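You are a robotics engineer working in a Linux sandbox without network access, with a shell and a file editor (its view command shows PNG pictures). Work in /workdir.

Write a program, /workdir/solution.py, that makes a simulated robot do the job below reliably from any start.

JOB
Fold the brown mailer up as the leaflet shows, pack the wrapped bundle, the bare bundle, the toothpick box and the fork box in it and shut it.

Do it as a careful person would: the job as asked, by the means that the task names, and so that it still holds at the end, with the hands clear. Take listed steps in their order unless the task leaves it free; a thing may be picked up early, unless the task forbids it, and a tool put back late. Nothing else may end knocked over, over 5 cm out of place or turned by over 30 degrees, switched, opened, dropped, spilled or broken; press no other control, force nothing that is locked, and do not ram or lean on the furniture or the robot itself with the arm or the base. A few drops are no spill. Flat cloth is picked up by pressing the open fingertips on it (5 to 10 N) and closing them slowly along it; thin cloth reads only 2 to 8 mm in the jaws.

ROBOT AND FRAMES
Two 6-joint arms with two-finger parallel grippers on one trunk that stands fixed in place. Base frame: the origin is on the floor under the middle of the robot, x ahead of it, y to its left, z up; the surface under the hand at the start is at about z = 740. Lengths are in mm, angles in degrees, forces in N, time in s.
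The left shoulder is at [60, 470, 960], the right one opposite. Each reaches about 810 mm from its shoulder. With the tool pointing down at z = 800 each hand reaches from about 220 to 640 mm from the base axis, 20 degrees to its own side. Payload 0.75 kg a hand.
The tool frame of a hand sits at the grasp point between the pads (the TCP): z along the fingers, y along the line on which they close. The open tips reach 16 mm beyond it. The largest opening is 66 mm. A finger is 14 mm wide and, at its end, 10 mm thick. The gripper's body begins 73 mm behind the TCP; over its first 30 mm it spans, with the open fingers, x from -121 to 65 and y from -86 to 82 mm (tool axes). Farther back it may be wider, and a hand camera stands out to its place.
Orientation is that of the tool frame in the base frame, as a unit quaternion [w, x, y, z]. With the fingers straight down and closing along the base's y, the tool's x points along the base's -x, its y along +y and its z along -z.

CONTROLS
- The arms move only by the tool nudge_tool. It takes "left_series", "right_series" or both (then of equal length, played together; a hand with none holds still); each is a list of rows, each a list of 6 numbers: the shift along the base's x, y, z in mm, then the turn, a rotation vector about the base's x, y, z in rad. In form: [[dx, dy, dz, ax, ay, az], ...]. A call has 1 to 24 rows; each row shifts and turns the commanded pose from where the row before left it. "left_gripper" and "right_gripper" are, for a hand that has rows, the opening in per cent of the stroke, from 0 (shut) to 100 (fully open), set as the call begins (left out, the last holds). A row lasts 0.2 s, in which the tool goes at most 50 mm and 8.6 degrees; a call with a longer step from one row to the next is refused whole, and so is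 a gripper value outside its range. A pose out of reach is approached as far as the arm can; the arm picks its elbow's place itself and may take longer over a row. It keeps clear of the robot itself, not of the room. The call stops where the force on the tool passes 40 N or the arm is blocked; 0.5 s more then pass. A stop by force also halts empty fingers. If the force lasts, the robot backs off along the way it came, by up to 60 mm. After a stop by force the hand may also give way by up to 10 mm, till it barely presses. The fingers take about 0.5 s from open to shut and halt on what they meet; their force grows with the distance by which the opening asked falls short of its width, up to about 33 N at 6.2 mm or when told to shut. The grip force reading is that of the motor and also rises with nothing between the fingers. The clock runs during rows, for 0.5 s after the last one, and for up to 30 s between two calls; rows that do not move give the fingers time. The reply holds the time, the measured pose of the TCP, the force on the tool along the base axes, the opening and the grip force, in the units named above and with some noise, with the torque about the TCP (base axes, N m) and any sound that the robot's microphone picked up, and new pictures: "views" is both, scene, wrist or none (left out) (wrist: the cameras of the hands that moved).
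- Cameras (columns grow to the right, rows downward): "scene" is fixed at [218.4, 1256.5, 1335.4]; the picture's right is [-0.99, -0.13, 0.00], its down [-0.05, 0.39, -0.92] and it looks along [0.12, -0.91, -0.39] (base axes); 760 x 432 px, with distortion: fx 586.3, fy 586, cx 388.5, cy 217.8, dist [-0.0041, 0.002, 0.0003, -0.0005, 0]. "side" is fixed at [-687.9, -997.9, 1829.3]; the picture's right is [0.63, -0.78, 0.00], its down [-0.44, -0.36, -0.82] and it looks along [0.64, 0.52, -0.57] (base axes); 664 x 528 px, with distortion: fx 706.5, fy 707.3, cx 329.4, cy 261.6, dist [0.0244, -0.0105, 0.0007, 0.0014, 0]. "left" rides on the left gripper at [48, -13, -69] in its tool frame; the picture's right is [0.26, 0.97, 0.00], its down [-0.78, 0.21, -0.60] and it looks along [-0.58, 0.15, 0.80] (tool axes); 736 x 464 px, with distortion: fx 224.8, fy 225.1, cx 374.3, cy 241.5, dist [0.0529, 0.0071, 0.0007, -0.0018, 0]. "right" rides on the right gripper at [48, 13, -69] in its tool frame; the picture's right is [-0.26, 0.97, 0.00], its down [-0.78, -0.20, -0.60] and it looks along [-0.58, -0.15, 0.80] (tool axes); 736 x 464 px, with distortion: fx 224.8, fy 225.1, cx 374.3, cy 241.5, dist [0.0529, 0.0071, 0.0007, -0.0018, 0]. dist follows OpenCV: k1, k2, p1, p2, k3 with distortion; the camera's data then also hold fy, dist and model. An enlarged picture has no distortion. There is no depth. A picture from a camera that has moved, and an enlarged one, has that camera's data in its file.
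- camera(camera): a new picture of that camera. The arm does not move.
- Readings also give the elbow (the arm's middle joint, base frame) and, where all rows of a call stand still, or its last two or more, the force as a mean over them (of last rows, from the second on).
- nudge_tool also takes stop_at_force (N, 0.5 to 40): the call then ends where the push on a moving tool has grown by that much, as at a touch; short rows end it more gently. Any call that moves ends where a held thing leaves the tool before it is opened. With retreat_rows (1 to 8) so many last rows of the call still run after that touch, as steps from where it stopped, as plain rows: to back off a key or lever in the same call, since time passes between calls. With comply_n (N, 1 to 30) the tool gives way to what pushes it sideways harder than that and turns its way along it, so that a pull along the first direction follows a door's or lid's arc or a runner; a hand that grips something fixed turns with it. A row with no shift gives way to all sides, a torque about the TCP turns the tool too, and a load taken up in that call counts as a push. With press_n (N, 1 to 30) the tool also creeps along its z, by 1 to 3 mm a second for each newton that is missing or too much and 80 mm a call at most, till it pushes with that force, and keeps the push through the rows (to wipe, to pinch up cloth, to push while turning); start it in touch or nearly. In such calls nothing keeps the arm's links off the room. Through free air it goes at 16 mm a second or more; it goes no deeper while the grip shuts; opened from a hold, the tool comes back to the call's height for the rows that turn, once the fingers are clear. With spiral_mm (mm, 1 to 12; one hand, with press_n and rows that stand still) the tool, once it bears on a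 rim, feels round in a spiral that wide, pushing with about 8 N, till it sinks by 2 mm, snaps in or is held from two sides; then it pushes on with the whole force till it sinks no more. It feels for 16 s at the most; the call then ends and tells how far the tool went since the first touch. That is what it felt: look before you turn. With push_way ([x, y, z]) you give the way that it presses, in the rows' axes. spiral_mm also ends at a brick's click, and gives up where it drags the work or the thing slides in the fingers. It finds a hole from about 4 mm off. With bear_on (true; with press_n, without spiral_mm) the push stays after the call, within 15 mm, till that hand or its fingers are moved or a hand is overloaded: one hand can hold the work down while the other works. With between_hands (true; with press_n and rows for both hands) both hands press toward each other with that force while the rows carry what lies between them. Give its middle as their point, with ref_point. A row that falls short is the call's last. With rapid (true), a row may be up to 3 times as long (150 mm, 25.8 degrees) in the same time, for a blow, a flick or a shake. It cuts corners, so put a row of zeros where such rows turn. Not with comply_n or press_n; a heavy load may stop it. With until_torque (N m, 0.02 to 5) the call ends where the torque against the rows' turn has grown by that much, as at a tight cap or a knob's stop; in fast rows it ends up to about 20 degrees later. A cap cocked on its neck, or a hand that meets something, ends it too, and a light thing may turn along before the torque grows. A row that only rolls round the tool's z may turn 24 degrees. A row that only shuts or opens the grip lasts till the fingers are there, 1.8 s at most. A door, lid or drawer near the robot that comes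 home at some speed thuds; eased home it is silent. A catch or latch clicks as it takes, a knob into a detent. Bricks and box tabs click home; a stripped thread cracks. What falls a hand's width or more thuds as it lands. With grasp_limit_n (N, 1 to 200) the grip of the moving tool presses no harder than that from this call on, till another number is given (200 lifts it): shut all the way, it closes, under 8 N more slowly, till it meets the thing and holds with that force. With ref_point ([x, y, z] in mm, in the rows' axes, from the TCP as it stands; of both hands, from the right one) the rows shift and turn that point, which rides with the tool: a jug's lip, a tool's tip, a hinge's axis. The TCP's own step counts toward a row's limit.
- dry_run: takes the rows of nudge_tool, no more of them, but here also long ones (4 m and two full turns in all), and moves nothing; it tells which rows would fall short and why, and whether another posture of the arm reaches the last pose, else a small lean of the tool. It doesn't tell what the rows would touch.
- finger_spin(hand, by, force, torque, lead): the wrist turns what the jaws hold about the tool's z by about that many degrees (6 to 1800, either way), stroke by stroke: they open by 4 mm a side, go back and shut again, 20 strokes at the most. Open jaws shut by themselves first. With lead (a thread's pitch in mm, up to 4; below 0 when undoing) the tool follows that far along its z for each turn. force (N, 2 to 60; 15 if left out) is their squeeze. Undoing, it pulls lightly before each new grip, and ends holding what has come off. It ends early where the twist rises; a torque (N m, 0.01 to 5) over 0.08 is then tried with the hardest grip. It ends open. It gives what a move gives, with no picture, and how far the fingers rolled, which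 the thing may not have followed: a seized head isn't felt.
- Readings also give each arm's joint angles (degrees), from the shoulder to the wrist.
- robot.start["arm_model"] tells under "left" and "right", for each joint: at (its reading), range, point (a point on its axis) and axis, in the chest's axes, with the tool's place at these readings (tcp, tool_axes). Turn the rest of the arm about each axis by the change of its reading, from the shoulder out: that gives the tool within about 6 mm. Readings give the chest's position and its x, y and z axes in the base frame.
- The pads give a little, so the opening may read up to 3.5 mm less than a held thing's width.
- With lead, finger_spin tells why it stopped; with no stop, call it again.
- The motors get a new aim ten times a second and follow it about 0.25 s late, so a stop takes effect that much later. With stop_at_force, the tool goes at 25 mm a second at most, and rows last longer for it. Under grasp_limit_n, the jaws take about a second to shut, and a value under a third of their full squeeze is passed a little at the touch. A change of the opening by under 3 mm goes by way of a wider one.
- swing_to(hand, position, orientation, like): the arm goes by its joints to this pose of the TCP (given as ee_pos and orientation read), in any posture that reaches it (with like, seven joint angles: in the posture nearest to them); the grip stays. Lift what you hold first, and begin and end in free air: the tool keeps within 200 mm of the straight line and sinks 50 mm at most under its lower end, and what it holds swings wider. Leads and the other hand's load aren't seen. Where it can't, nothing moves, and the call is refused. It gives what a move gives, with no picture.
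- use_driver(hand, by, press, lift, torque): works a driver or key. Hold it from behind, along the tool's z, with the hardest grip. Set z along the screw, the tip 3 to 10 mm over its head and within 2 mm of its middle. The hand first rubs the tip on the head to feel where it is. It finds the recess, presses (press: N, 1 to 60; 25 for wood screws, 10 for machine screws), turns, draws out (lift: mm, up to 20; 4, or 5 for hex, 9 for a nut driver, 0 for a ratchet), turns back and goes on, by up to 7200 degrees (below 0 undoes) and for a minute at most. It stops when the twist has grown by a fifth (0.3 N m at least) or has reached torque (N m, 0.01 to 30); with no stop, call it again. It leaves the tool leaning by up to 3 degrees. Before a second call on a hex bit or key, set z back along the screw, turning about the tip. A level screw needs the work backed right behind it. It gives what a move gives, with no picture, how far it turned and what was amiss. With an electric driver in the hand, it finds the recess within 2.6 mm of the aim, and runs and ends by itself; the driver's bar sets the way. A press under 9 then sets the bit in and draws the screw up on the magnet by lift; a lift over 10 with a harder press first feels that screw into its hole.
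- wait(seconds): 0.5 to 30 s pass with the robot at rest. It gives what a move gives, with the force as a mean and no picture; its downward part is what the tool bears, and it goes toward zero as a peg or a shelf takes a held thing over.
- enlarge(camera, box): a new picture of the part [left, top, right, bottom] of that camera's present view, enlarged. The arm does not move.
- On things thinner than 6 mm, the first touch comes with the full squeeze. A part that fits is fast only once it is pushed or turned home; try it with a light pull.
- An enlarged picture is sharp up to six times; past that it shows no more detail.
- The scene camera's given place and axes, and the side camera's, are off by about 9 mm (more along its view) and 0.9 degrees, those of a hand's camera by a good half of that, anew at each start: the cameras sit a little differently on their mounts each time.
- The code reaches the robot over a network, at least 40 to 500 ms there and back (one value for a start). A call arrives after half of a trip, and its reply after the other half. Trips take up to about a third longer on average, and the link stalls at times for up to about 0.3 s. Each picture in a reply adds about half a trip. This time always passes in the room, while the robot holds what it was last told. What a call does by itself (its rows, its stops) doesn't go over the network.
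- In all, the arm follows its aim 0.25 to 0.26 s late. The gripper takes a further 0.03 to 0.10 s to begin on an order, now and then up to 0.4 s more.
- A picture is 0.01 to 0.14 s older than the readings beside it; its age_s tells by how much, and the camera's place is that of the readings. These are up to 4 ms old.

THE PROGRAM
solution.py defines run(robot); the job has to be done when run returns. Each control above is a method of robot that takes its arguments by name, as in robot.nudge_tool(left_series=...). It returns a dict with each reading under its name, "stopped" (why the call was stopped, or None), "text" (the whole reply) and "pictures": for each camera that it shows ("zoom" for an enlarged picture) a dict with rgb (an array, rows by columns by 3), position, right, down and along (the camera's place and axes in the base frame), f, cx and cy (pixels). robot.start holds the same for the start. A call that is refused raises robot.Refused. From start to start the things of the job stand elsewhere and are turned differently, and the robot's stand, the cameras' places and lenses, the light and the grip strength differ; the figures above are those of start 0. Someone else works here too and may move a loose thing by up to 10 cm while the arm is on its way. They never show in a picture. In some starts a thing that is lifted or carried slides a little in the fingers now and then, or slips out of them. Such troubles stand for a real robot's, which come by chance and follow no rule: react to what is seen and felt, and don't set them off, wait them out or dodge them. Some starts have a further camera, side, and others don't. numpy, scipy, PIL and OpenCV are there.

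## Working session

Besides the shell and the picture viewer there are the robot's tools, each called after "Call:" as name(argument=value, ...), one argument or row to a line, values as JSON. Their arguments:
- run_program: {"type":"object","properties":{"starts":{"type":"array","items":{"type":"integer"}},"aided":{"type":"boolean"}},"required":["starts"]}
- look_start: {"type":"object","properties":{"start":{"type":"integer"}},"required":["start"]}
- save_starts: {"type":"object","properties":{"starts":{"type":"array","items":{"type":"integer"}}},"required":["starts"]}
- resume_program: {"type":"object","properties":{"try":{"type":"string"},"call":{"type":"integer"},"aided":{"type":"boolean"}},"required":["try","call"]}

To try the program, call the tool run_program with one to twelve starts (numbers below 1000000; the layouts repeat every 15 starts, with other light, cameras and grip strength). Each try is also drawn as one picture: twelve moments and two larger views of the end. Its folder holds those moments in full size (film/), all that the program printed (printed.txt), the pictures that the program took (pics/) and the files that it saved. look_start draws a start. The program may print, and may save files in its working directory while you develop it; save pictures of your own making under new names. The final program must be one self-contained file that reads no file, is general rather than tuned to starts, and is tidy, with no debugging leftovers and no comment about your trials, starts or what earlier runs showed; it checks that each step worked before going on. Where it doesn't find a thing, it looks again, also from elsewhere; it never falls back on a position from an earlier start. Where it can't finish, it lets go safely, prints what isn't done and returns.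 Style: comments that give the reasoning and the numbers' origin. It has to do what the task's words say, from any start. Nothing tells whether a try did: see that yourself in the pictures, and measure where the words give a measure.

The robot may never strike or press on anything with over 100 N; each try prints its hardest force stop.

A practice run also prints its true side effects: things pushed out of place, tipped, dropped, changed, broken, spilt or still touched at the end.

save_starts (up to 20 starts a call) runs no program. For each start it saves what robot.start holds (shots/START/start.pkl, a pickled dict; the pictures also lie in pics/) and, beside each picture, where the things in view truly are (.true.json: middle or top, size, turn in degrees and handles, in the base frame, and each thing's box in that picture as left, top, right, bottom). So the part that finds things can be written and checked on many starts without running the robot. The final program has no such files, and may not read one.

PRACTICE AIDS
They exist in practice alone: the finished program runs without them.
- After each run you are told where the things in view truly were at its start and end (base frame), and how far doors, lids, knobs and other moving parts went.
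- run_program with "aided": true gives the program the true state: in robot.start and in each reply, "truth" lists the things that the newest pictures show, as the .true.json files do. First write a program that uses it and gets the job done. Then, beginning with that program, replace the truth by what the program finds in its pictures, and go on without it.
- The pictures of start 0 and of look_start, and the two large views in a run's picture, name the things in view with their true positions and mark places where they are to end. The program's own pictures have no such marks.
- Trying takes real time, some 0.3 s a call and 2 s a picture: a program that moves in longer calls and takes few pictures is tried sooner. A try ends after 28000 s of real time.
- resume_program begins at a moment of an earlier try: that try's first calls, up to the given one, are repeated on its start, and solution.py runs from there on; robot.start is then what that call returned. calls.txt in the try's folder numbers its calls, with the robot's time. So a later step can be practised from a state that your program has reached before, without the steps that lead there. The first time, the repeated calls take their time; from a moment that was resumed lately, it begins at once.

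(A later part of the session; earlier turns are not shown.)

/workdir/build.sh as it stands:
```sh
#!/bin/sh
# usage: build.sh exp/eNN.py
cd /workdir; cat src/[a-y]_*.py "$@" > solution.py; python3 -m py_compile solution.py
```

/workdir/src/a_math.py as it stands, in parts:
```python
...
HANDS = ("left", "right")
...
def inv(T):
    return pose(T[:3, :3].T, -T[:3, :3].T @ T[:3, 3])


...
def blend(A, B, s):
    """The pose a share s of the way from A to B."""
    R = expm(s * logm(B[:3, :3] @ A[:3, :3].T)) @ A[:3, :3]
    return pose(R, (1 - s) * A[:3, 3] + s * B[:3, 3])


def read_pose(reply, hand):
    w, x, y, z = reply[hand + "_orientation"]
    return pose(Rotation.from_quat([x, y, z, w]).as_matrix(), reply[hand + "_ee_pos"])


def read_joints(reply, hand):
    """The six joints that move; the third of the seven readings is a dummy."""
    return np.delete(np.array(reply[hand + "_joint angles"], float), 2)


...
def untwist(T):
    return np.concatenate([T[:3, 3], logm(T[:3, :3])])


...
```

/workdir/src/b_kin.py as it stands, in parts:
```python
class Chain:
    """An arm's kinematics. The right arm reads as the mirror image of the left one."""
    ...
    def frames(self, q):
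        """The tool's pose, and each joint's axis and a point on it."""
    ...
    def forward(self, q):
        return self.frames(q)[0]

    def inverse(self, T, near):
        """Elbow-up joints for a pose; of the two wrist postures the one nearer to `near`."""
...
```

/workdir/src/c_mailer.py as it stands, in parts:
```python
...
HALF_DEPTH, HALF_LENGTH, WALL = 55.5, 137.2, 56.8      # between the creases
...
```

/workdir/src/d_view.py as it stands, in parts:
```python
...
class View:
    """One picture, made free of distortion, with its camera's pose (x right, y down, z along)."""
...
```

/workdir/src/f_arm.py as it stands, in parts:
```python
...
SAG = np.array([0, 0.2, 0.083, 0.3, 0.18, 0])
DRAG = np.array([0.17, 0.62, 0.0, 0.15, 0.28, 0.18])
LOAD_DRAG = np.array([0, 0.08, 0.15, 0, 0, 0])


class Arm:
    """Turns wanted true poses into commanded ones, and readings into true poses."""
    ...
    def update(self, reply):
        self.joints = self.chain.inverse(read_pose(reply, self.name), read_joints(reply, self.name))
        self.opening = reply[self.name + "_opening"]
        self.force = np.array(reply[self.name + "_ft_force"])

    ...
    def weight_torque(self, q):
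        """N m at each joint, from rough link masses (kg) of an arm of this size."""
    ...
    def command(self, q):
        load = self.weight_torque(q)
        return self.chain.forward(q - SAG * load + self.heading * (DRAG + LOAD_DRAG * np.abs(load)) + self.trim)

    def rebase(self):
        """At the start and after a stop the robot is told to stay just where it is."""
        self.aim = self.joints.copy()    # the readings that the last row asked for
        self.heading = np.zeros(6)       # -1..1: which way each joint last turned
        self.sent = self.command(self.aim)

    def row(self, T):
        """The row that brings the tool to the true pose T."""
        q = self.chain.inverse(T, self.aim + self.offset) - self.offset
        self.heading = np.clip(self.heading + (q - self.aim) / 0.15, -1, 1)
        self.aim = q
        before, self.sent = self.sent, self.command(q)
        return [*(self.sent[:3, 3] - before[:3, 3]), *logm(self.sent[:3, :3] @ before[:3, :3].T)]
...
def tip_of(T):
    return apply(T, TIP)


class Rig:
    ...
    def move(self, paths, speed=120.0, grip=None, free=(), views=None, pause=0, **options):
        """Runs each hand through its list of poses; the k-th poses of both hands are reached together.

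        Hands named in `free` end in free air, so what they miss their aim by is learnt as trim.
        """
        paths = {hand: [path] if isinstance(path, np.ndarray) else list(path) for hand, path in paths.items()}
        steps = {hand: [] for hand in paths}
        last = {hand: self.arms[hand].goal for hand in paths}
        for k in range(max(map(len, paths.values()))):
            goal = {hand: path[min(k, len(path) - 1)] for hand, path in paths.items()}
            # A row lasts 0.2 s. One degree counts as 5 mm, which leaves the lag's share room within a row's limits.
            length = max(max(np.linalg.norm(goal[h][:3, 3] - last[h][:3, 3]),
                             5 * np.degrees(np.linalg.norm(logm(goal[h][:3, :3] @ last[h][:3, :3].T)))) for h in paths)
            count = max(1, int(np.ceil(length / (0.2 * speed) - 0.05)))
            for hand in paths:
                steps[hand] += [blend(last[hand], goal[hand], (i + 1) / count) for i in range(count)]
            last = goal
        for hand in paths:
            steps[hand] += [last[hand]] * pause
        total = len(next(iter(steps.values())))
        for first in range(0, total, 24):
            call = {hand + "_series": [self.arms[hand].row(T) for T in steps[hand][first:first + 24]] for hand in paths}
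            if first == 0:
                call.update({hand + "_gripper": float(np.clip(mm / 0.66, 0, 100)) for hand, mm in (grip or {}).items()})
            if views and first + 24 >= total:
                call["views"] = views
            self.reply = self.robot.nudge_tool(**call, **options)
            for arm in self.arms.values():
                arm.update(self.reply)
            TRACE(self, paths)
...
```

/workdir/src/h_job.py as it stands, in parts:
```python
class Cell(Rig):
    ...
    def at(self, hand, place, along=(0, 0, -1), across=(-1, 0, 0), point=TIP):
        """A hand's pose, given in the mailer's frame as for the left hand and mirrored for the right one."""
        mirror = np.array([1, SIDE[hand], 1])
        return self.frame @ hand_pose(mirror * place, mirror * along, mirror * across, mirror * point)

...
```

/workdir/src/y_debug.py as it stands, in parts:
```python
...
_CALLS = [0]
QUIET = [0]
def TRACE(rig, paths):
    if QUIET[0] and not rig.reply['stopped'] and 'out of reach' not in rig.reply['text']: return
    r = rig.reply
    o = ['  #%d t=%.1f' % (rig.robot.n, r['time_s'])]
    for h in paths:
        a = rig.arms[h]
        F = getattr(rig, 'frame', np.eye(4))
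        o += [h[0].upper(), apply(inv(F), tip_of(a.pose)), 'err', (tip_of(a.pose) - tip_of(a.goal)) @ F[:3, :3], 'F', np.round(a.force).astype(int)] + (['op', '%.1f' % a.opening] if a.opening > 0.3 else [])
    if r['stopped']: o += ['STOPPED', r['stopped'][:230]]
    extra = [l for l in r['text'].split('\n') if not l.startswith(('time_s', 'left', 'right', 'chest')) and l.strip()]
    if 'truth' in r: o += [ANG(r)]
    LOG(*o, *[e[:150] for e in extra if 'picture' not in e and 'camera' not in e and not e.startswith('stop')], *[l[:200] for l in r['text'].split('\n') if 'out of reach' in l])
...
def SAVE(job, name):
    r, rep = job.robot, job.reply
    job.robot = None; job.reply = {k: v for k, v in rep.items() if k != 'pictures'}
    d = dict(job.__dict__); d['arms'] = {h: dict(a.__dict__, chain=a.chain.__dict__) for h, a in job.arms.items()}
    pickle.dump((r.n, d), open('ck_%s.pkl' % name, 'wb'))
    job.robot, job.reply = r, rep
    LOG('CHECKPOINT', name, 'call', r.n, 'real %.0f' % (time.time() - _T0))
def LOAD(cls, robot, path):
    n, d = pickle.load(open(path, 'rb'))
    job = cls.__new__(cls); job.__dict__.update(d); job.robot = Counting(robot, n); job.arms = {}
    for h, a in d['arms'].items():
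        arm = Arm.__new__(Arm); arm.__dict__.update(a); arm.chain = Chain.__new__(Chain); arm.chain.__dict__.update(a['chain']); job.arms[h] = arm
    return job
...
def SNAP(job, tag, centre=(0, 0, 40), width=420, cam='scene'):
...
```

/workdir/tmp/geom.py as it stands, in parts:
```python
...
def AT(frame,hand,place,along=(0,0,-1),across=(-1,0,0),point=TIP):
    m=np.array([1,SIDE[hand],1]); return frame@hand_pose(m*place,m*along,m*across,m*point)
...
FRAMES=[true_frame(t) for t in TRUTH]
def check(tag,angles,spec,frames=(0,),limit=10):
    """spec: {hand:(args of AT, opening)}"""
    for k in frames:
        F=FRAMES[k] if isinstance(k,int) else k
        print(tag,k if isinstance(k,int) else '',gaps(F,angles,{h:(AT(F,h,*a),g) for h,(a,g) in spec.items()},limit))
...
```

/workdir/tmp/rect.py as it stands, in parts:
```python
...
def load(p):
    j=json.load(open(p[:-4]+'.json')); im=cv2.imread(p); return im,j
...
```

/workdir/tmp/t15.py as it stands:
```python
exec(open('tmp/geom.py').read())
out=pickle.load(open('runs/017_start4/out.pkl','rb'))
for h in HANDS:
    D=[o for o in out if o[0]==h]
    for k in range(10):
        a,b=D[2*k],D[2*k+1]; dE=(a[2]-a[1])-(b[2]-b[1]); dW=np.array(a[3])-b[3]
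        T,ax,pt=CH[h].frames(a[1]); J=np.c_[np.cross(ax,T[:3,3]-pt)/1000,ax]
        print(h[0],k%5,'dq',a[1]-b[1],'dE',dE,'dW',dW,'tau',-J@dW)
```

```bash
cd /workdir; python3 tmp/t15.py
```

```text
l 0 dq [ 0.2   0.06 -0.04 -0.    0.09  0.24] dE [ 0.3  -0.06  0.04  0.   -0.09 -0.24] dW [-0.7   0.6   0.3  -0.08  0.05  0.09] tau [ 0.13  0.02 -0.27 -0.11 -0.17 -0.1 ]
l 1 dq [ 0.01  0.    0.05  0.01 -0.04 -0.1 ] dE [-0.01  1.2  -0.05 -0.01  0.04  0.1 ] dW [-3.4   1.8   7.7   0.34  0.21 -0.1 ] tau [-0.31  2.41  0.18  0.11 -0.91  0.11]
l 2 dq [ 0.02 -0.02  0.45  0.01 -0.43  0.  ] dE [-0.02  0.02  0.35 -0.01  0.43 -0.  ] dW [11.   -7.5   2.6   0.3   0.32 -0.01] tau [0.08 2.32 5.37 0.01 2.27 0.01]
l 3 dq [-0.    0.02 -0.03  0.48  0.03  0.04] dE [ 0.   -0.02  0.03  0.12 -0.03 -0.04] dW [ 0.3   0.1  -0.1   0.02 -0.04 -0.11] tau [-0.    0.    0.07  0.13  0.06  0.11]
l 4 dq [ 0.02 -0.   -0.06 -0.59  0.29  0.32] dE [-0.02  0.    0.06  0.59  0.31 -0.32] dW [-1.2   0.9  -1.3  -0.18 -0.28 -0.05] tau [-0.03 -0.4  -0.58  0.06 -0.    0.06]
l 0 dq [-0.    0.03 -0.07  0.52  0.25 -0.46] dE [ 0.5  -0.03  0.07 -0.52 -0.25  0.46] dW [-6.4   4.6  -2.4  -0.26 -0.61  0.02] tau [ 0.41 -0.76 -2.95  0.27 -0.91  0.01]
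l 1 dq [-0.02  0.05 -0.02  0.17 -0.15 -0.24] dE [ 0.02  1.15  0.02 -0.17  0.15  0.24] dW [-10.6    7.     3.2   -0.37  -0.46   0.08] tau [ 0.56  0.51 -3.45  0.15 -1.82 -0.07]
l 2 dq [ 0.08  0.03  0.35  0.21 -0.05 -0.07] dE [-0.08 -0.03  0.45 -0.21  0.05  0.07] dW [ 8.5  -6.1   4.5   0.27  0.31 -0.05] tau [-0.57  1.9   4.74 -0.24  1.73  0.05]
l 3 dq [-0.01  0.07 -0.11  0.16  0.15 -0.01] dE [ 0.01 -0.07  0.11  0.44 -0.15  0.01] dW [ 2.4  -0.6   0.9   0.22  0.11 -0.1 ] tau [0.07 0.3  0.98 0.23 0.32 0.11]
l 4 dq [-0.04  0.03  0.03  0.21  0.28 -0.18] dE [ 0.04 -0.03 -0.03 -0.21  0.32  0.18] dW [-2.2   1.3  -3.8  -0.3  -0.66  0.03] tau [ 0.09 -0.69 -1.24  0.06  0.13  0.  ]
r 0 dq [ 0.17 -0.    0.08 -0.04 -0.05  0.2 ] dE [ 0.33  0.   -0.08  0.04  0.05 -0.2 ] dW [ 2.6   1.4  -0.4   0.04 -0.05  0.02] tau [0.52 0.21 0.92 0.24 0.55 0.02]
r 1 dq [-0.05  0.03 -0.05 -0.09 -0.07 -0.1 ] dE [0.05 1.17 0.05 0.09 0.07 0.1 ] dW [-1.2  -4.2   4.1   0.02  0.16 -0.06] tau [ 0.85  1.33 -0.43  0.1  -0.8  -0.07]
r 2 dq [-0.04  0.01  0.12  0.22 -0.14 -0.28] dE [ 0.04 -0.01  0.68 -0.22  0.14  0.28] dW [ 7.6  12.3   2.1  -0.23 -0.01  0.07] tau [-0.89  2.6   5.66  0.17  2.74  0.11]
r 3 dq [-0.02  0.04 -0.02  0.31  0.06  0.01] dE [ 0.02 -0.04  0.02  0.29 -0.06 -0.01] dW [ 0.4  -0.9  -0.3   0.29 -0.35  0.17] tau [0.24 0.24 0.18 0.3  0.33 0.14]
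r 4 dq [-0.03 -0.01  0.   -0.08  0.09 -0.1 ] dE [ 0.03  0.01 -0.    0.08  0.51  0.1 ] dW [ 0.2   0.9   0.2   0.37 -0.18  0.04] tau [-0.23  0.6   0.77 -0.08  0.59 -0.01]
r 0 dq [ 0.43  0.01  0.1  -0.53 -0.41  0.92] dE [ 0.07 -0.01 -0.1   0.53  0.41 -0.92] dW [ 3.3   3.5   0.6   0.02  0.1  -0.11] tau [ 0.36  0.57  1.9   0.07  0.88 -0.12]
r 1 dq [-0.05 -0.02  0.05  0.06 -0.29 -0.07] dE [ 0.05  1.22 -0.05 -0.06  0.29  0.07] dW [ 0.7   0.7   6.3  -0.44  0.31 -0.13] tau [ 0.19  1.74  1.5   0.05 -0.21 -0.07]
r 2 dq [ 0.03  0.01  0.4  -0.01 -0.06  0.42] dE [-0.03 -0.01  0.4   0.01  0.06 -0.42] dW [ 4.9   5.4   1.3  -0.09  0.14 -0.04] tau [ 0.36  0.9   2.9   0.23  1.27 -0.03]
r 3 dq [-0.02 -0.01 -0.05  0.28 -0.22 -0.08] dE [0.02 0.01 0.05 0.32 0.22 0.08] dW [-0.9  -0.5  -1.1   0.29 -0.3   0.11] tau [-0.27 -0.06 -0.23  0.05  0.21  0.08]
r 4 dq [ 0.03 -0.02 -0.01  0.08  0.35 -0.04] dE [-0.03  0.02  0.01 -0.08  0.25  0.04] dW [0.4  0.2  0.4  0.07 0.   0.01] tau [ 0.06  0.23  0.31  0.02  0.14 -0.  ]
```

```bash
cd /workdir; cat > tmp/t16.py <<'E'
exec(open('tmp/geom.py').read())
F=FRAMES[4]
cases=[('right',((0,268,3),(0,-.466,-1),(-1,0,0)),(0,0,-1),'meas -2.7 -2.5 4.3'),('left',((0,30,3),(.1,-.25,-1),(-1,0,0)),(0,0,-1),'meas -0.7 0.6 1.1'),('right',((0,262,0),(0,0,-1),(0,1,0)),F[:3,1],'meas y: -2 -2.5 ')]
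for K in ([.75,4.6,4,.18,.65,.18],[1,2.3,8,.5,1,.3]):
  K=np.degrees(1)*np.array(K)
  for h,a,d,t in cases:
    T=AT(F,h,*a); q=CH[h].inverse(T,Q0[h]); _,ax,pt=CH[h].frames(q); J=np.c_[np.cross(ax,T[:3,3]-pt)/1000,ax].T
    dq=np.linalg.solve(J,np.r_[np.array(d)/1000,0,0,0]); tau=K*dq
    Jt=np.cross(ax,tip_of(T)-pt).T/1000; C=Jt@np.diag(1/K)@Jt.T*1000
    print(h,t,'full',-np.linalg.solve(J.T,tau)[:3],'pos',-np.linalg.pinv(J[:3].T)@tau,'stuck',-np.linalg.solve(C,d),'slide',1/(np.array(d)@C@d),'eig',1/np.linalg.eigvalsh(C))
E
python3 tmp/t16.py
```

```text
right meas -2.7 -2.5 4.3 full [-0.57 -0.39  4.23] pos [-0.95 -1.09  3.06] stuck [-0.88 -1.11  2.7 ] slide 1.2430791820134282 eig [3.61 0.48 0.22]
left meas -0.7 0.6 1.1 full [-0.91  0.96  1.52] pos [-0.65  0.79  1.58] stuck [-0.49  0.63  1.44] slide 0.7381570647693243 eig [2.02 0.34 0.14]
right meas y: -2 -2.5  full [-3.02 -3.23  1.01] pos [-1.3  -1.48  1.83] stuck [-0.27 -0.42  0.47] slide 0.2998661104198624 eig [2.17 0.39 0.19]
right meas -2.7 -2.5 4.3 full [0.82 0.4  4.34] pos [-0.73 -0.79  1.73] stuck [-1.06 -1.23  1.96] slide 0.8388444420422908 eig [3.79 0.52 0.3 ]
left meas -0.7 0.6 1.1 full [-0.42  0.42  0.95] pos [-0.47  0.56  0.9 ] stuck [-0.49  0.6   0.93] slide 0.47429954376005784 eig [1.92 0.33 0.2 ]
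right meas y: -2 -2.5  full [-5.12 -5.38  0.38] pos [-2.24 -2.47  1.76] stuck [-0.42 -0.66  0.52] slide 0.45729770575919026 eig [1.78 0.44 0.31]
```

```bash
cd /workdir; cat > tmp/t17.py <<'E'
exec(open('tmp/geom.py').read())
s,log=pickle.load(open('runs/005_start8/log.pkl','rb'))
for h in HANDS:
    c=Chain(s,h); D=np.array([c.inverse(read_pose(r,h),read_joints(r,h))-read_joints(r,h) for p,r in log if abs(read_joints(r,h)[4])>25]); print(D.mean(0),D.std(0))
    D=np.array([untwist(inv(read_pose(r,h))@c.forward(read_joints(r,h)))*[1,1,1,57,57,57] for p,r in log]); print(D.mean(0),D.std(0))
    M=[inv(read_pose(r,h))@View(r['pictures'][h]).given for p,r in log if h in r.get('pictures',{})]
    if M: print('cam',np.std([untwist(inv(M[0])@m)*[1,1,1,57,57,57] for m in M],0))
    M=[inv(c.forward(read_joints(r,h)))@View(r['pictures'][h]).given for p,r in log if h in r.get('pictures',{})]
    if M: print('camq',np.std([untwist(inv(M[0])@m)*[1,1,1,57,57,57] for m in M],0))
E
python3 tmp/t17.py
```

```text
[ 0.   -0.01  0.01 -0.   -0.03  0.05] [0.04 0.05 0.06 0.08 0.06 0.09]
[ 0.06  0.   -0.    0.    0.04  0.05] [0.22 0.22 0.28 0.05 0.06 0.06]
cam [0.31 0.32 0.29 0.04 0.06 0.05]
camq [0.31 0.3  0.28 0.04 0.03 0.05]
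[ 0.   -0.02  0.03  0.   -0.05  0.04] [0.04 0.04 0.05 0.06 0.07 0.08]
[ 0.06 -0.05 -0.01  0.01  0.04 -0.04] [0.24 0.23 0.25 0.05 0.06 0.06]
cam [0.12 0.14 0.2  0.05 0.04 0.05]
camq [0.18 0.3  0.23 0.04 0.03 0.04]
```

```bash
cd /workdir; python3 - <<'E'
s=open('src/f_arm.py').read()
s=s.replace('''LOAD_DRAG = np.array([0, 0.08, 0.15, 0, 0, 0])
''','''LOAD_DRAG = np.array([0, 0.08, 0.15, 0, 0, 0])
GIVE = 1 / np.array([0.75, 4.6, 4.0, 0.3, 0.65, 0.3])       # degrees per N m from outside
NO_PUSH = np.zeros(3)
''')
s=s.replace('''        self.sent = self.command(self.aim)

    def row(self, T):
        """The row that brings the tool to the true pose T."""
        q = self.chain.inverse(T, self.aim + self.offset) - self.offset
        self.heading = np.clip(self.heading + (q - self.aim) / 0.15, -1, 1)
        self.aim = q
''','''        self.push = NO_PUSH              # N that the fingertips are to put on what they touch
        self.sent = self.command(self.aim)

    def row(self, T, push):
        """The row that brings the tool to the true pose T, pushing there with that force."""
        q = self.chain.inverse(T, self.aim + self.offset) - self.offset
        self.heading = np.clip(self.heading + (q - self.aim) / 0.15, -1, 1)
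        self.aim, self.push = q, push
''')
s=s.replace('''        load = self.weight_torque(q)
        return self.chain.forward(q - SAG * load + self.heading * (DRAG + LOAD_DRAG * np.abs(load)) + self.trim)''','''        load = self.weight_torque(q)
        T, axes, points = self.chain.frames(q)
        effort = (np.cross(tip_of(T) - points, self.push / 1000) * axes).sum(1)
        friction = self.heading * (DRAG + LOAD_DRAG * np.abs(load - effort))
        return self.chain.forward(q - SAG * load + GIVE * effort + friction + self.trim)''')
a=s.index('        paths = {hand: [path] if'); b=s.index('        total = len(')
s=s[:a]+'''        paths = {hand: [w if isinstance(w, tuple) else (w, NO_PUSH) for w in (path if isinstance(path, list) else [path])]
                 for hand, path in paths.items()}
        steps = {hand: [] for hand in paths}
        last = {hand: (self.arms[hand].goal, self.arms[hand].push) for hand in paths}
        for k in range(max(map(len, paths.values()))):
            goal = {hand: path[min(k, len(path) - 1)] for hand, path in paths.items()}
            # A row lasts 0.2 s. One degree counts as 5 mm, which leaves the lag's share room within a row's limits.
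            change = np.array([untwist(inv(last[hand][0]) @ goal[hand][0]) for hand in paths])
            length = max(np.linalg.norm(change[:, :3], axis=1).max(), 5 * np.degrees(np.linalg.norm(change[:, 3:], axis=1).max()))
            ramp = max(np.linalg.norm(goal[hand][1] - last[hand][1]) for hand in paths) / 3      # 3 N a row
            count = max(1, int(np.ceil(max(length / (0.2 * speed), ramp) - 0.05)))
            for hand in paths:
                (A, a), (B, b) = last[hand], goal[hand]
                steps[hand] += [(blend(A, B, s), a + s * (b - a)) for s in np.arange(1, count + 1) / count]
            last = goal
        for hand in paths:
            steps[hand] += [last[hand]] * pause
'''+s[b:]
s=s.replace("self.arms[hand].row(T) for T in steps","self.arms[hand].row(*step) for step in steps")
open('src/f_arm.py','w').write(s)
s=open('src/y_debug.py').read()
s=s.replace("arm.__dict__.update(a);","arm.push = NO_PUSH; arm.__dict__.update(a);")
s=s.replace("    if r['stopped']: o +=","    if JERR[0]: o += [np.round(10 * (rig.arms[h].joints - rig.arms[h].aim)).astype(int) for h in paths]\n    if r['stopped']: o +=").replace("QUIET = [0]","QUIET = [0]; JERR = [0]")
open('src/y_debug.py','w').write(s)
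E
cat > tmp/t14.py <<'E'
exec(open('tmp/geom.py').read())
E=(7,0,16); Q0['left'][5]=-60
for x,z,a in ((-112,0,0),(-92,43,50),(-38,41,112),(-25,41,130)):
    spec={'left':(((x,25,z),(0,0,-1),(1,0,0),E),0),'right':(((40,0,3),(0,-0.8,-1),(-1,0,0),(0,9.5,16)),0)}
    check(a,{'front':a},spec,(4,))
E
python3 tmp/t14.py
cat > exp/e14.py <<'E'


def run(robot):
    j=LOAD(Cell,robot,'/workdir/runs/007_start4/ck_survey.pkl'); JERR[0]=1
    E=np.array([7,0,16.]); X,Y,Z=j.frame[:3,:3].T
    P=lambda x,z:j.at('left',(x,25,z),(0,0,-1),(1,0,0),E)
    hold=lambda z:j.at('right',(40,0,z),(0,-0.8,-1),(-1,0,0),(0,9.5,16))
    j.move({'left':[j.at('left',(-100,100,90),(0,0,-1),(0,-1,0)),P(-120,40)],'right':hold(30)},grip={'left':0,'right':0},free=HANDS)
    j.move({'left':P(-120,5),'right':hold(8)},speed=40,free=HANDS)
    j.move({'left':P(-119,0),'right':hold(3)},speed=10)
    j.move({'left':(P(-119,0),-1*Z),'right':(hold(3),-18*Z)},speed=10)
    SNAP(j,'down',(-20,0,60),450)
    def arc(a,n,t=0):
        c,s=np.cos(np.radians(a)),np.sin(np.radians(a))
        return P(-HALF_DEPTH-56.5*c,56.5*s),n*X+t*Z
    j.move({'left':(P(-112,0),-1*Z)},speed=10)
    j.move({'left':arc(0,4)},speed=10)
    j.move({'left':arc(5,4,1)},speed=10)
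    j.move({'left':[P(-112,5),P(-117,5),P(-117,0)]},speed=15)
    j.move({'left':(P(-112,0),-1*Z)},speed=10)
    j.move({'left':arc(0,5)},speed=10)
    for A in ((4,8),(12,16),(20,25),(30,35,40),(45,50)):
        j.move({'left':[arc(a,5 if a<35 else 4,min(a/6,3)) for a in A]},speed=15)
    SNAP(j,'50',(-60,0,40),350)
    SAVE(j,'a')
E
./build.sh exp/e14.py
```

```text
0 4 L: fing+/front 0, fing-/front 0, d405/stand 8 | R: rail/table 27
50 4 L: fing+/front 0, fing-/front 0 | R: rail/table 27
112 4 L: fing+/front 0, fing-/front 0 | R: rail/table 27 | hands cube/rail 9
130 4 L:  | R: rail/table 27 | hands cube/rail 9
```

Call:
resume_program(
  try="007_start4",
  call=6,
  aided=true,
)

```text
start 4: the program ran to its end; ended at 108 s after 27 calls; force stops 1, the hardest at 40 N; side effects: sample box is still touched; picture: runs/018_start4/film.png
truly, at the start (base frame, mm): brown mailer middle [379.0, 57.0, 741.0], turned -99.0 degrees; wrapped bundle middle [453.0, 365.0, 750.0], turned -85.0 degrees; brown mailer inside top [383.0, 56.0, 743.0], turned -99.0 degrees; bare bundle middle [526.0, -305.0, 750.0], turned -96.0 degrees; toothpick box middle [355.0, 471.0, 750.0], turned -35.0 degrees; fork box middle [414.0, -402.0, 750.0], turned -6.0 degrees; brown mailer right wall top middle [347.0, -138.0, 741.0], turned to 0.0 degrees (shut 90.0, open 0.0); brown mailer right inner wall middle [342.0, -169.0, 741.0], turned to 0.0 degrees (shut 90.0, open 0.0); brown mailer right outer wall middle [352.0, -107.0, 741.0], turned to 0.0 degrees (shut 90.0, open 0.0); brown mailer left front ear middle [323.0, 226.0, 741.0], turned to -0.0 degrees (shut 90.0, open 0.0); brown mailer left outer wall middle [406.0, 221.0, 741.0], turned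 to 0.0 degrees (shut 90.0, open 0.0); brown mailer right front ear middle [272.0, -86.0, 741.0], turned to -0.0 degrees (shut 90.0, open 0.0); brown mailer left wall top middle [411.0, 252.0, 741.0], turned to 0.0 degrees (shut 90.0, open 0.0); brown mailer left inner wall middle [416.0, 283.0, 741.0], turned to 0.0 degrees (shut 90.0, open 0.0); brown mailer right back ear middle [435.0, -113.0, 741.0], turned to 0.0 degrees (shut 90.0, open 0.0); brown mailer left back ear middle [486.0, 200.0, 741.0], turned to 0.0 degrees (shut 90.0, open 0.0)
truly, at the end (base frame, mm): brown mailer middle [391.0, 52.0, 742.0], turned -98.0 degrees; wrapped bundle middle [453.0, 365.0, 750.0], turned -85.0 degrees; brown mailer inside top [395.0, 51.0, 743.0], turned -98.0 degrees; bare bundle middle [526.0, -305.0, 750.0], turned -96.0 degrees; toothpick box middle [355.0, 471.0, 750.0], turned -35.0 degrees; fork box middle [414.0, -402.0, 750.0], turned -6.0 degrees; brown mailer back wall middle [474.0, 40.0, 742.0], turned to 0.0 degrees (shut 90.0, open 0.0); brown mailer front wall middle [308.0, 63.0, 742.0], turned to -0.0 degrees (shut 90.0, open 0.0); brown mailer left front ear middle [331.0, 220.0, 742.0], turned to 0.2 degrees (shut 90.0, open 0.0); brown mailer left outer wall middle [414.0, 216.0, 742.0], turned to 0.0 degrees (shut 90.0, open 0.0); brown mailer lid middle [556.0, 28.0, 742.0], turned to -0.0 degrees (shut 90.0, open 0.0); brown mailer left wall top middle [419.0, 247.0, 742.0], turned to -0.0 degrees (shut 90.0, open 0.0); brown mailer right outer wall middle [367.0, -113.0, 742.0], turned to 0.0 degrees (shut 90.0, open 0.0); brown mailer right back ear middle [450.0, -117.0, 742.0], turned to 0.0 degrees (shut 90.0, open 0.0); brown mailer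 left back ear middle [495.0, 197.0, 742.0], turned to 0.1 degrees (shut 90.0, open 0.0); brown mailer left inner wall middle [423.0, 278.0, 742.0], turned to 0.0 degrees (shut 90.0, open 0.0)
truly, parts that move: brown mailer right wall top turns from 90 (shut) to 0 (open) degrees: 0 at the start, 0 to 0 on the way, 0 at the end; brown mailer right inner wall turns from 90 (shut) to 0 (open) degrees: 0 at the start, 0 to 0 on the way, 0 at the end; brown mailer right outer wall turns from 90 (shut) to 0 (open) degrees: 0 at the start, 0 to 0.3 on the way, 0 at the end; brown mailer left front ear turns from 90 (shut) to 0 (open) degrees: -0 at the start, -0 to 0.2 on the way, 0.2 at the end; brown mailer left outer wall turns from 90 (shut) to 0 (open) degrees: 0 at the start, 0 to 0.2 on the way, 0 at the end; brown mailer right front ear turns from 90 (shut) to 0 (open) degrees: -0 at the start, -0 to -0 on the way, 0 at the end; brown mailer left wall top turns from 90 (shut) to 0 (open) degrees: 0 at the start, 0 to 0 on the way, -0 at the end; brown mailer left inner wall turns from 90 (shut) to 0 (open) degrees: 0 at the start, 0 to 0 on the way, 0 at the end
```

```bash
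cd /workdir; cat runs/018_start4/log.txt
```

```text
  #7 t=26.1 L [-111.5 69.2 68.2] err [-0.1 0.8 -0.8] F [-4 9 3] R [41.2 9.0 38.3] err [1.2 1.5 2.3] F [-7 -8 4] [-2 -2 6 3 -8 -5] [0 0 -5 -2 2 2]  | 379,57,741/-9/0
  #8 t=27.0 L [-112.6 67.1 66.5] err [14.4 42.1 26.5] F [-6 7 2] R [41.3 9.0 38.3] err [1.3 1.6 2.3] F [-6 -8 5] [-60 -66 52 15 11 -582] [0 0 -5 -2 2 2]  | 379,57,741/-9/0 left hand out of reach, approached as far as the arm can: row 1 (row 1: joint 6 at its end (1 is at the shoulder); short by 5.0 mm and 3.0 degrees)
  #9 t=28.1 L [-111.3 66.4 58.5] err [12.1 30.8 38.2] F [-6 8 3] R [41.6 9.0 37.4] err [1.6 1.6 17.9] F [-8 -9 4] [-51 -69 28 22 43 -435] [-1 -18 -3 -22 14 24]  | 379,57,741/-9/0 left hand out of reach, approached as far as the arm can: row 2 (row 2: joint 6 at its end (1 is at the shoulder); short by 4.0 mm and 2.0 degrees)
  #10 t=33.7 L [-106.4 63.8 42.8] err [7.7 5.4 -4.5] F [-1 2 4] R [42.2 9.5 34.9] err [2.2 2.1 17.4] F [-7 -9 4] [-31 8 -1 47 -5 -105] [-1 -16 -6 -23 15 25]  | 379,57,741/-9/0
  #11 t=39.3 L [-102.9 62.4 33.0] err [14.0 11.9 -3.1] F [2 -2 5] R [43.1 10.4 33.8] err [3.1 3.0 18.4] F [-3 -5 4] [-65 1 14 108 -20 -222] [-1 -16 -6 -22 12 25]  | 379,57,741/-9/0
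  #12 t=44.8 L [-101.5 61.3 20.1] err [18.2 18.9 -4.8] F [2 -1 6] R [42.9 10.0 31.5] err [2.9 2.6 18.1] F [-4 -5 4] [-93 -7 39 169 -49 -333] [-1 -16 -6 -23 13 26]  | 379,57,741/-9/0
  #13 t=50.4 L [-102.5 60.2 6.4] err [20.1 25.7 -7.2] F [1 -2 4] R [43.2 10.4 29.0] err [3.2 3.0 17.7] F [-2 -2 4] [-113 -17 76 239 -93 -444] [-1 -16 -6 -22 11 25]  | 379,57,741/-9/0
  #14 t=55.9 L [-98.1 55.7 4.2] err [27.3 29.1 1.9] F [-1 7 33] R [43.8 10.5 27.5] err [3.8 3.1 18.1] F [-1 -3 4] [-130 -41 110 310 -135 -556] [-1 -16 -4 -20 9 23]  | 384,54,742/-8/0
  #15 t=57.6 L [-97.1 54.5 4.5] err [28.9 29.5 4.5] F [1 8 37] R [43.4 9.9 25.7] err [3.4 2.5 16.8] F [-8 -8 4] [-132 -47 118 326 -145 -577] [-1 -15 -4 -21 9 23]  | 385,53,742/-8/0
  #16 t=59.5 L [-96.7 53.8 4.4] err [29.3 28.8 4.4] F [0 7 36] R [36.6 -0.9 8.0] err [-3.4 -8.3 -0.9] F [0 1 10] [-132 -47 119 331 -149 -576] [-1 -7 6 -35 20 14]  | 385,52,742/-8/0
SNAP 1 down  | 385,52,741/-8/0
  #18 t=61.1 L [-96.7 53.8 4.8] err [22.3 28.8 4.8] F [-15 12 31] [-125 -52 127 327 -148 -565]  | 385,52,741/-8/0
  #19 t=62.2 L [-93.4 53.2 5.9] err [25.6 28.2 5.9] F [2 -1 8] [-129 -50 120 325 -142 -562] STOPPED stopped in row 2 (left hand): the force on the tool passed its limit at 40 N (the readings are from after the stop); the commanded pose is now the measured one  | 387,51,741/-8/0
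  #20 t=67.1 L [-92.6 52.4 5.7] err [10.6 10.3 0.3] F [4 2 20] [-56 -10 49 205 -53 -285]  | 388,51,742/-8/0 left hand out of reach, approached as far as the arm can: row 21 (row 21: joint 6 at its end (1 is at the shoulder); short by 3.0 mm and 1.0 degrees)
  #21 t=72.6 L [-92.2 51.8 4.9] err [15.7 15.5 -0.2] F [-1 9 28] [-80 -17 71 277 -84 -395]  | 388,51,742/-8/0
  #22 t=77.3 L [-94.5 51.9 6.2] err [29.5 26.9 6.2] F [12 -6 8] [-129 -57 146 390 -191 -592] Router=0.3 | 386,51,742/-7/0 left hand out of reach, approached as far as the arm can: row 20 (row 20: the arm would meet the robot's body; short by 18.0 mm and 2.0 degrees)
  #23 t=82.8 L [-96.0 50.9 6.2] err [8.1 9.8 2.8] F [6 1 9] [-52 -14 49 222 -46 -304] Router=0.3 | 385,51,742/-7/0
  #24 t=88.3 L [-96.7 50.9 6.2] err [17.3 20.5 5.2] F [6 1 9] [-99 -43 116 349 -140 -507] Router=0.3 | 385,52,742/-7/0
  #25 t=91.4 L [-96.9 50.6 6.2] err [22.1 25.6 6.2] F [4 3 10] [-119 -62 154 383 -195 -577] Router=0.3 | 385,52,742/-7/0
  #26 t=92.5 L [-89.5 54.4 6.5] err [29.5 29.4 6.5] F [-9 6 7] [-129 -60 148 373 -193 -578]  | 390,52,742/-8/0
  #27 t=93.9 L [-85.3 54.6 17.0] err [33.2 29.6 9.1] F [-1 0 -8] [-133 -64 148 366 -194 -574]  | 391,52,742/-8/0
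  #28 t=95.4 L [-82.4 55.9 25.2] err [34.4 30.9 9.7] F [-1 1 -9] [-136 -67 148 351 -195 -561]  | 391,52,742/-8/0
  #29 t=96.9 L [-77.5 57.7 33.5] err [36.3 32.7 9.6] F [-2 0 -8] [-142 -69 152 351 -198 -565]  | 391,52,742/-8/0
  #30 t=97.9 L [-76.9 57.6 35.6] err [28.9 32.6 -0.7] F [-1 0 -9] [-134 -64 167 348 -220 -555]  | 391,52,742/-8/0 left hand out of reach, approached as far as the arm can: row 2 (row 2: joint 6 at its end (1 is at the shoulder); short by 4.0 mm and 1.0 degrees)
  #31 t=103.5 L [-72.4 54.3 38.7] err [19.0 15.3 0.9] F [2 -3 1] [-84 -24 83 284 -109 -395]  | 391,52,742/-8/0
  #32 t=108.2 L [-69.7 60.8 36.8] err [29.1 35.8 -6.5] F [-5 4 -1] [-138 -62 182 368 -243 -550]  | 391,52,742/-8/0
SNAP 2 50  | 391,52,742/-8/0
CHECKPOINT a call 33 real 83
```

```bash
cd /workdir; ls; wc -l src/*.py; ls exp tmp runs
```

```text
__pycache__
build.sh
exp
pics
runs
shots
solution.py
src
start0
tmp
   91 src/a_math.py
   58 src/b_kin.py
   98 src/c_mailer.py
   62 src/d_view.py
  198 src/e_fit.py
  139 src/f_arm.py
   45 src/g_calib.py
   43 src/h_job.py
   64 src/y_debug.py
  798 total
exp:
e01.py
e02.py
e03.py
e04.py
e05.py
e06.py
e07.py
e08.py
e09.py
e10.py
e11.py
e12.py
e13.py
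e14.py

runs:
002_start8
003_start8
004_start8
005_start2
005_start5
005_start8
006_start8
007_start4
008_start4
009_start4
010_start4
011_start4
012_start4
013_start4
014_start4
015_start4
016_start4
017_start4
018_start4

tmp:
cams.pkl
chk.py
geo.py
geom.py
m_scene.png
mont.py
p.png
plot.py
rect.png
rect.py
snaps.py
t1.py
t10.py
t11.py
t12.py
t13.py
t14.py
t15.py
t16.py
t17.py
t2.py
t3.py
t4.py
t5.py
t6.py
t7.py
t8.py
t9.py
util.py
```

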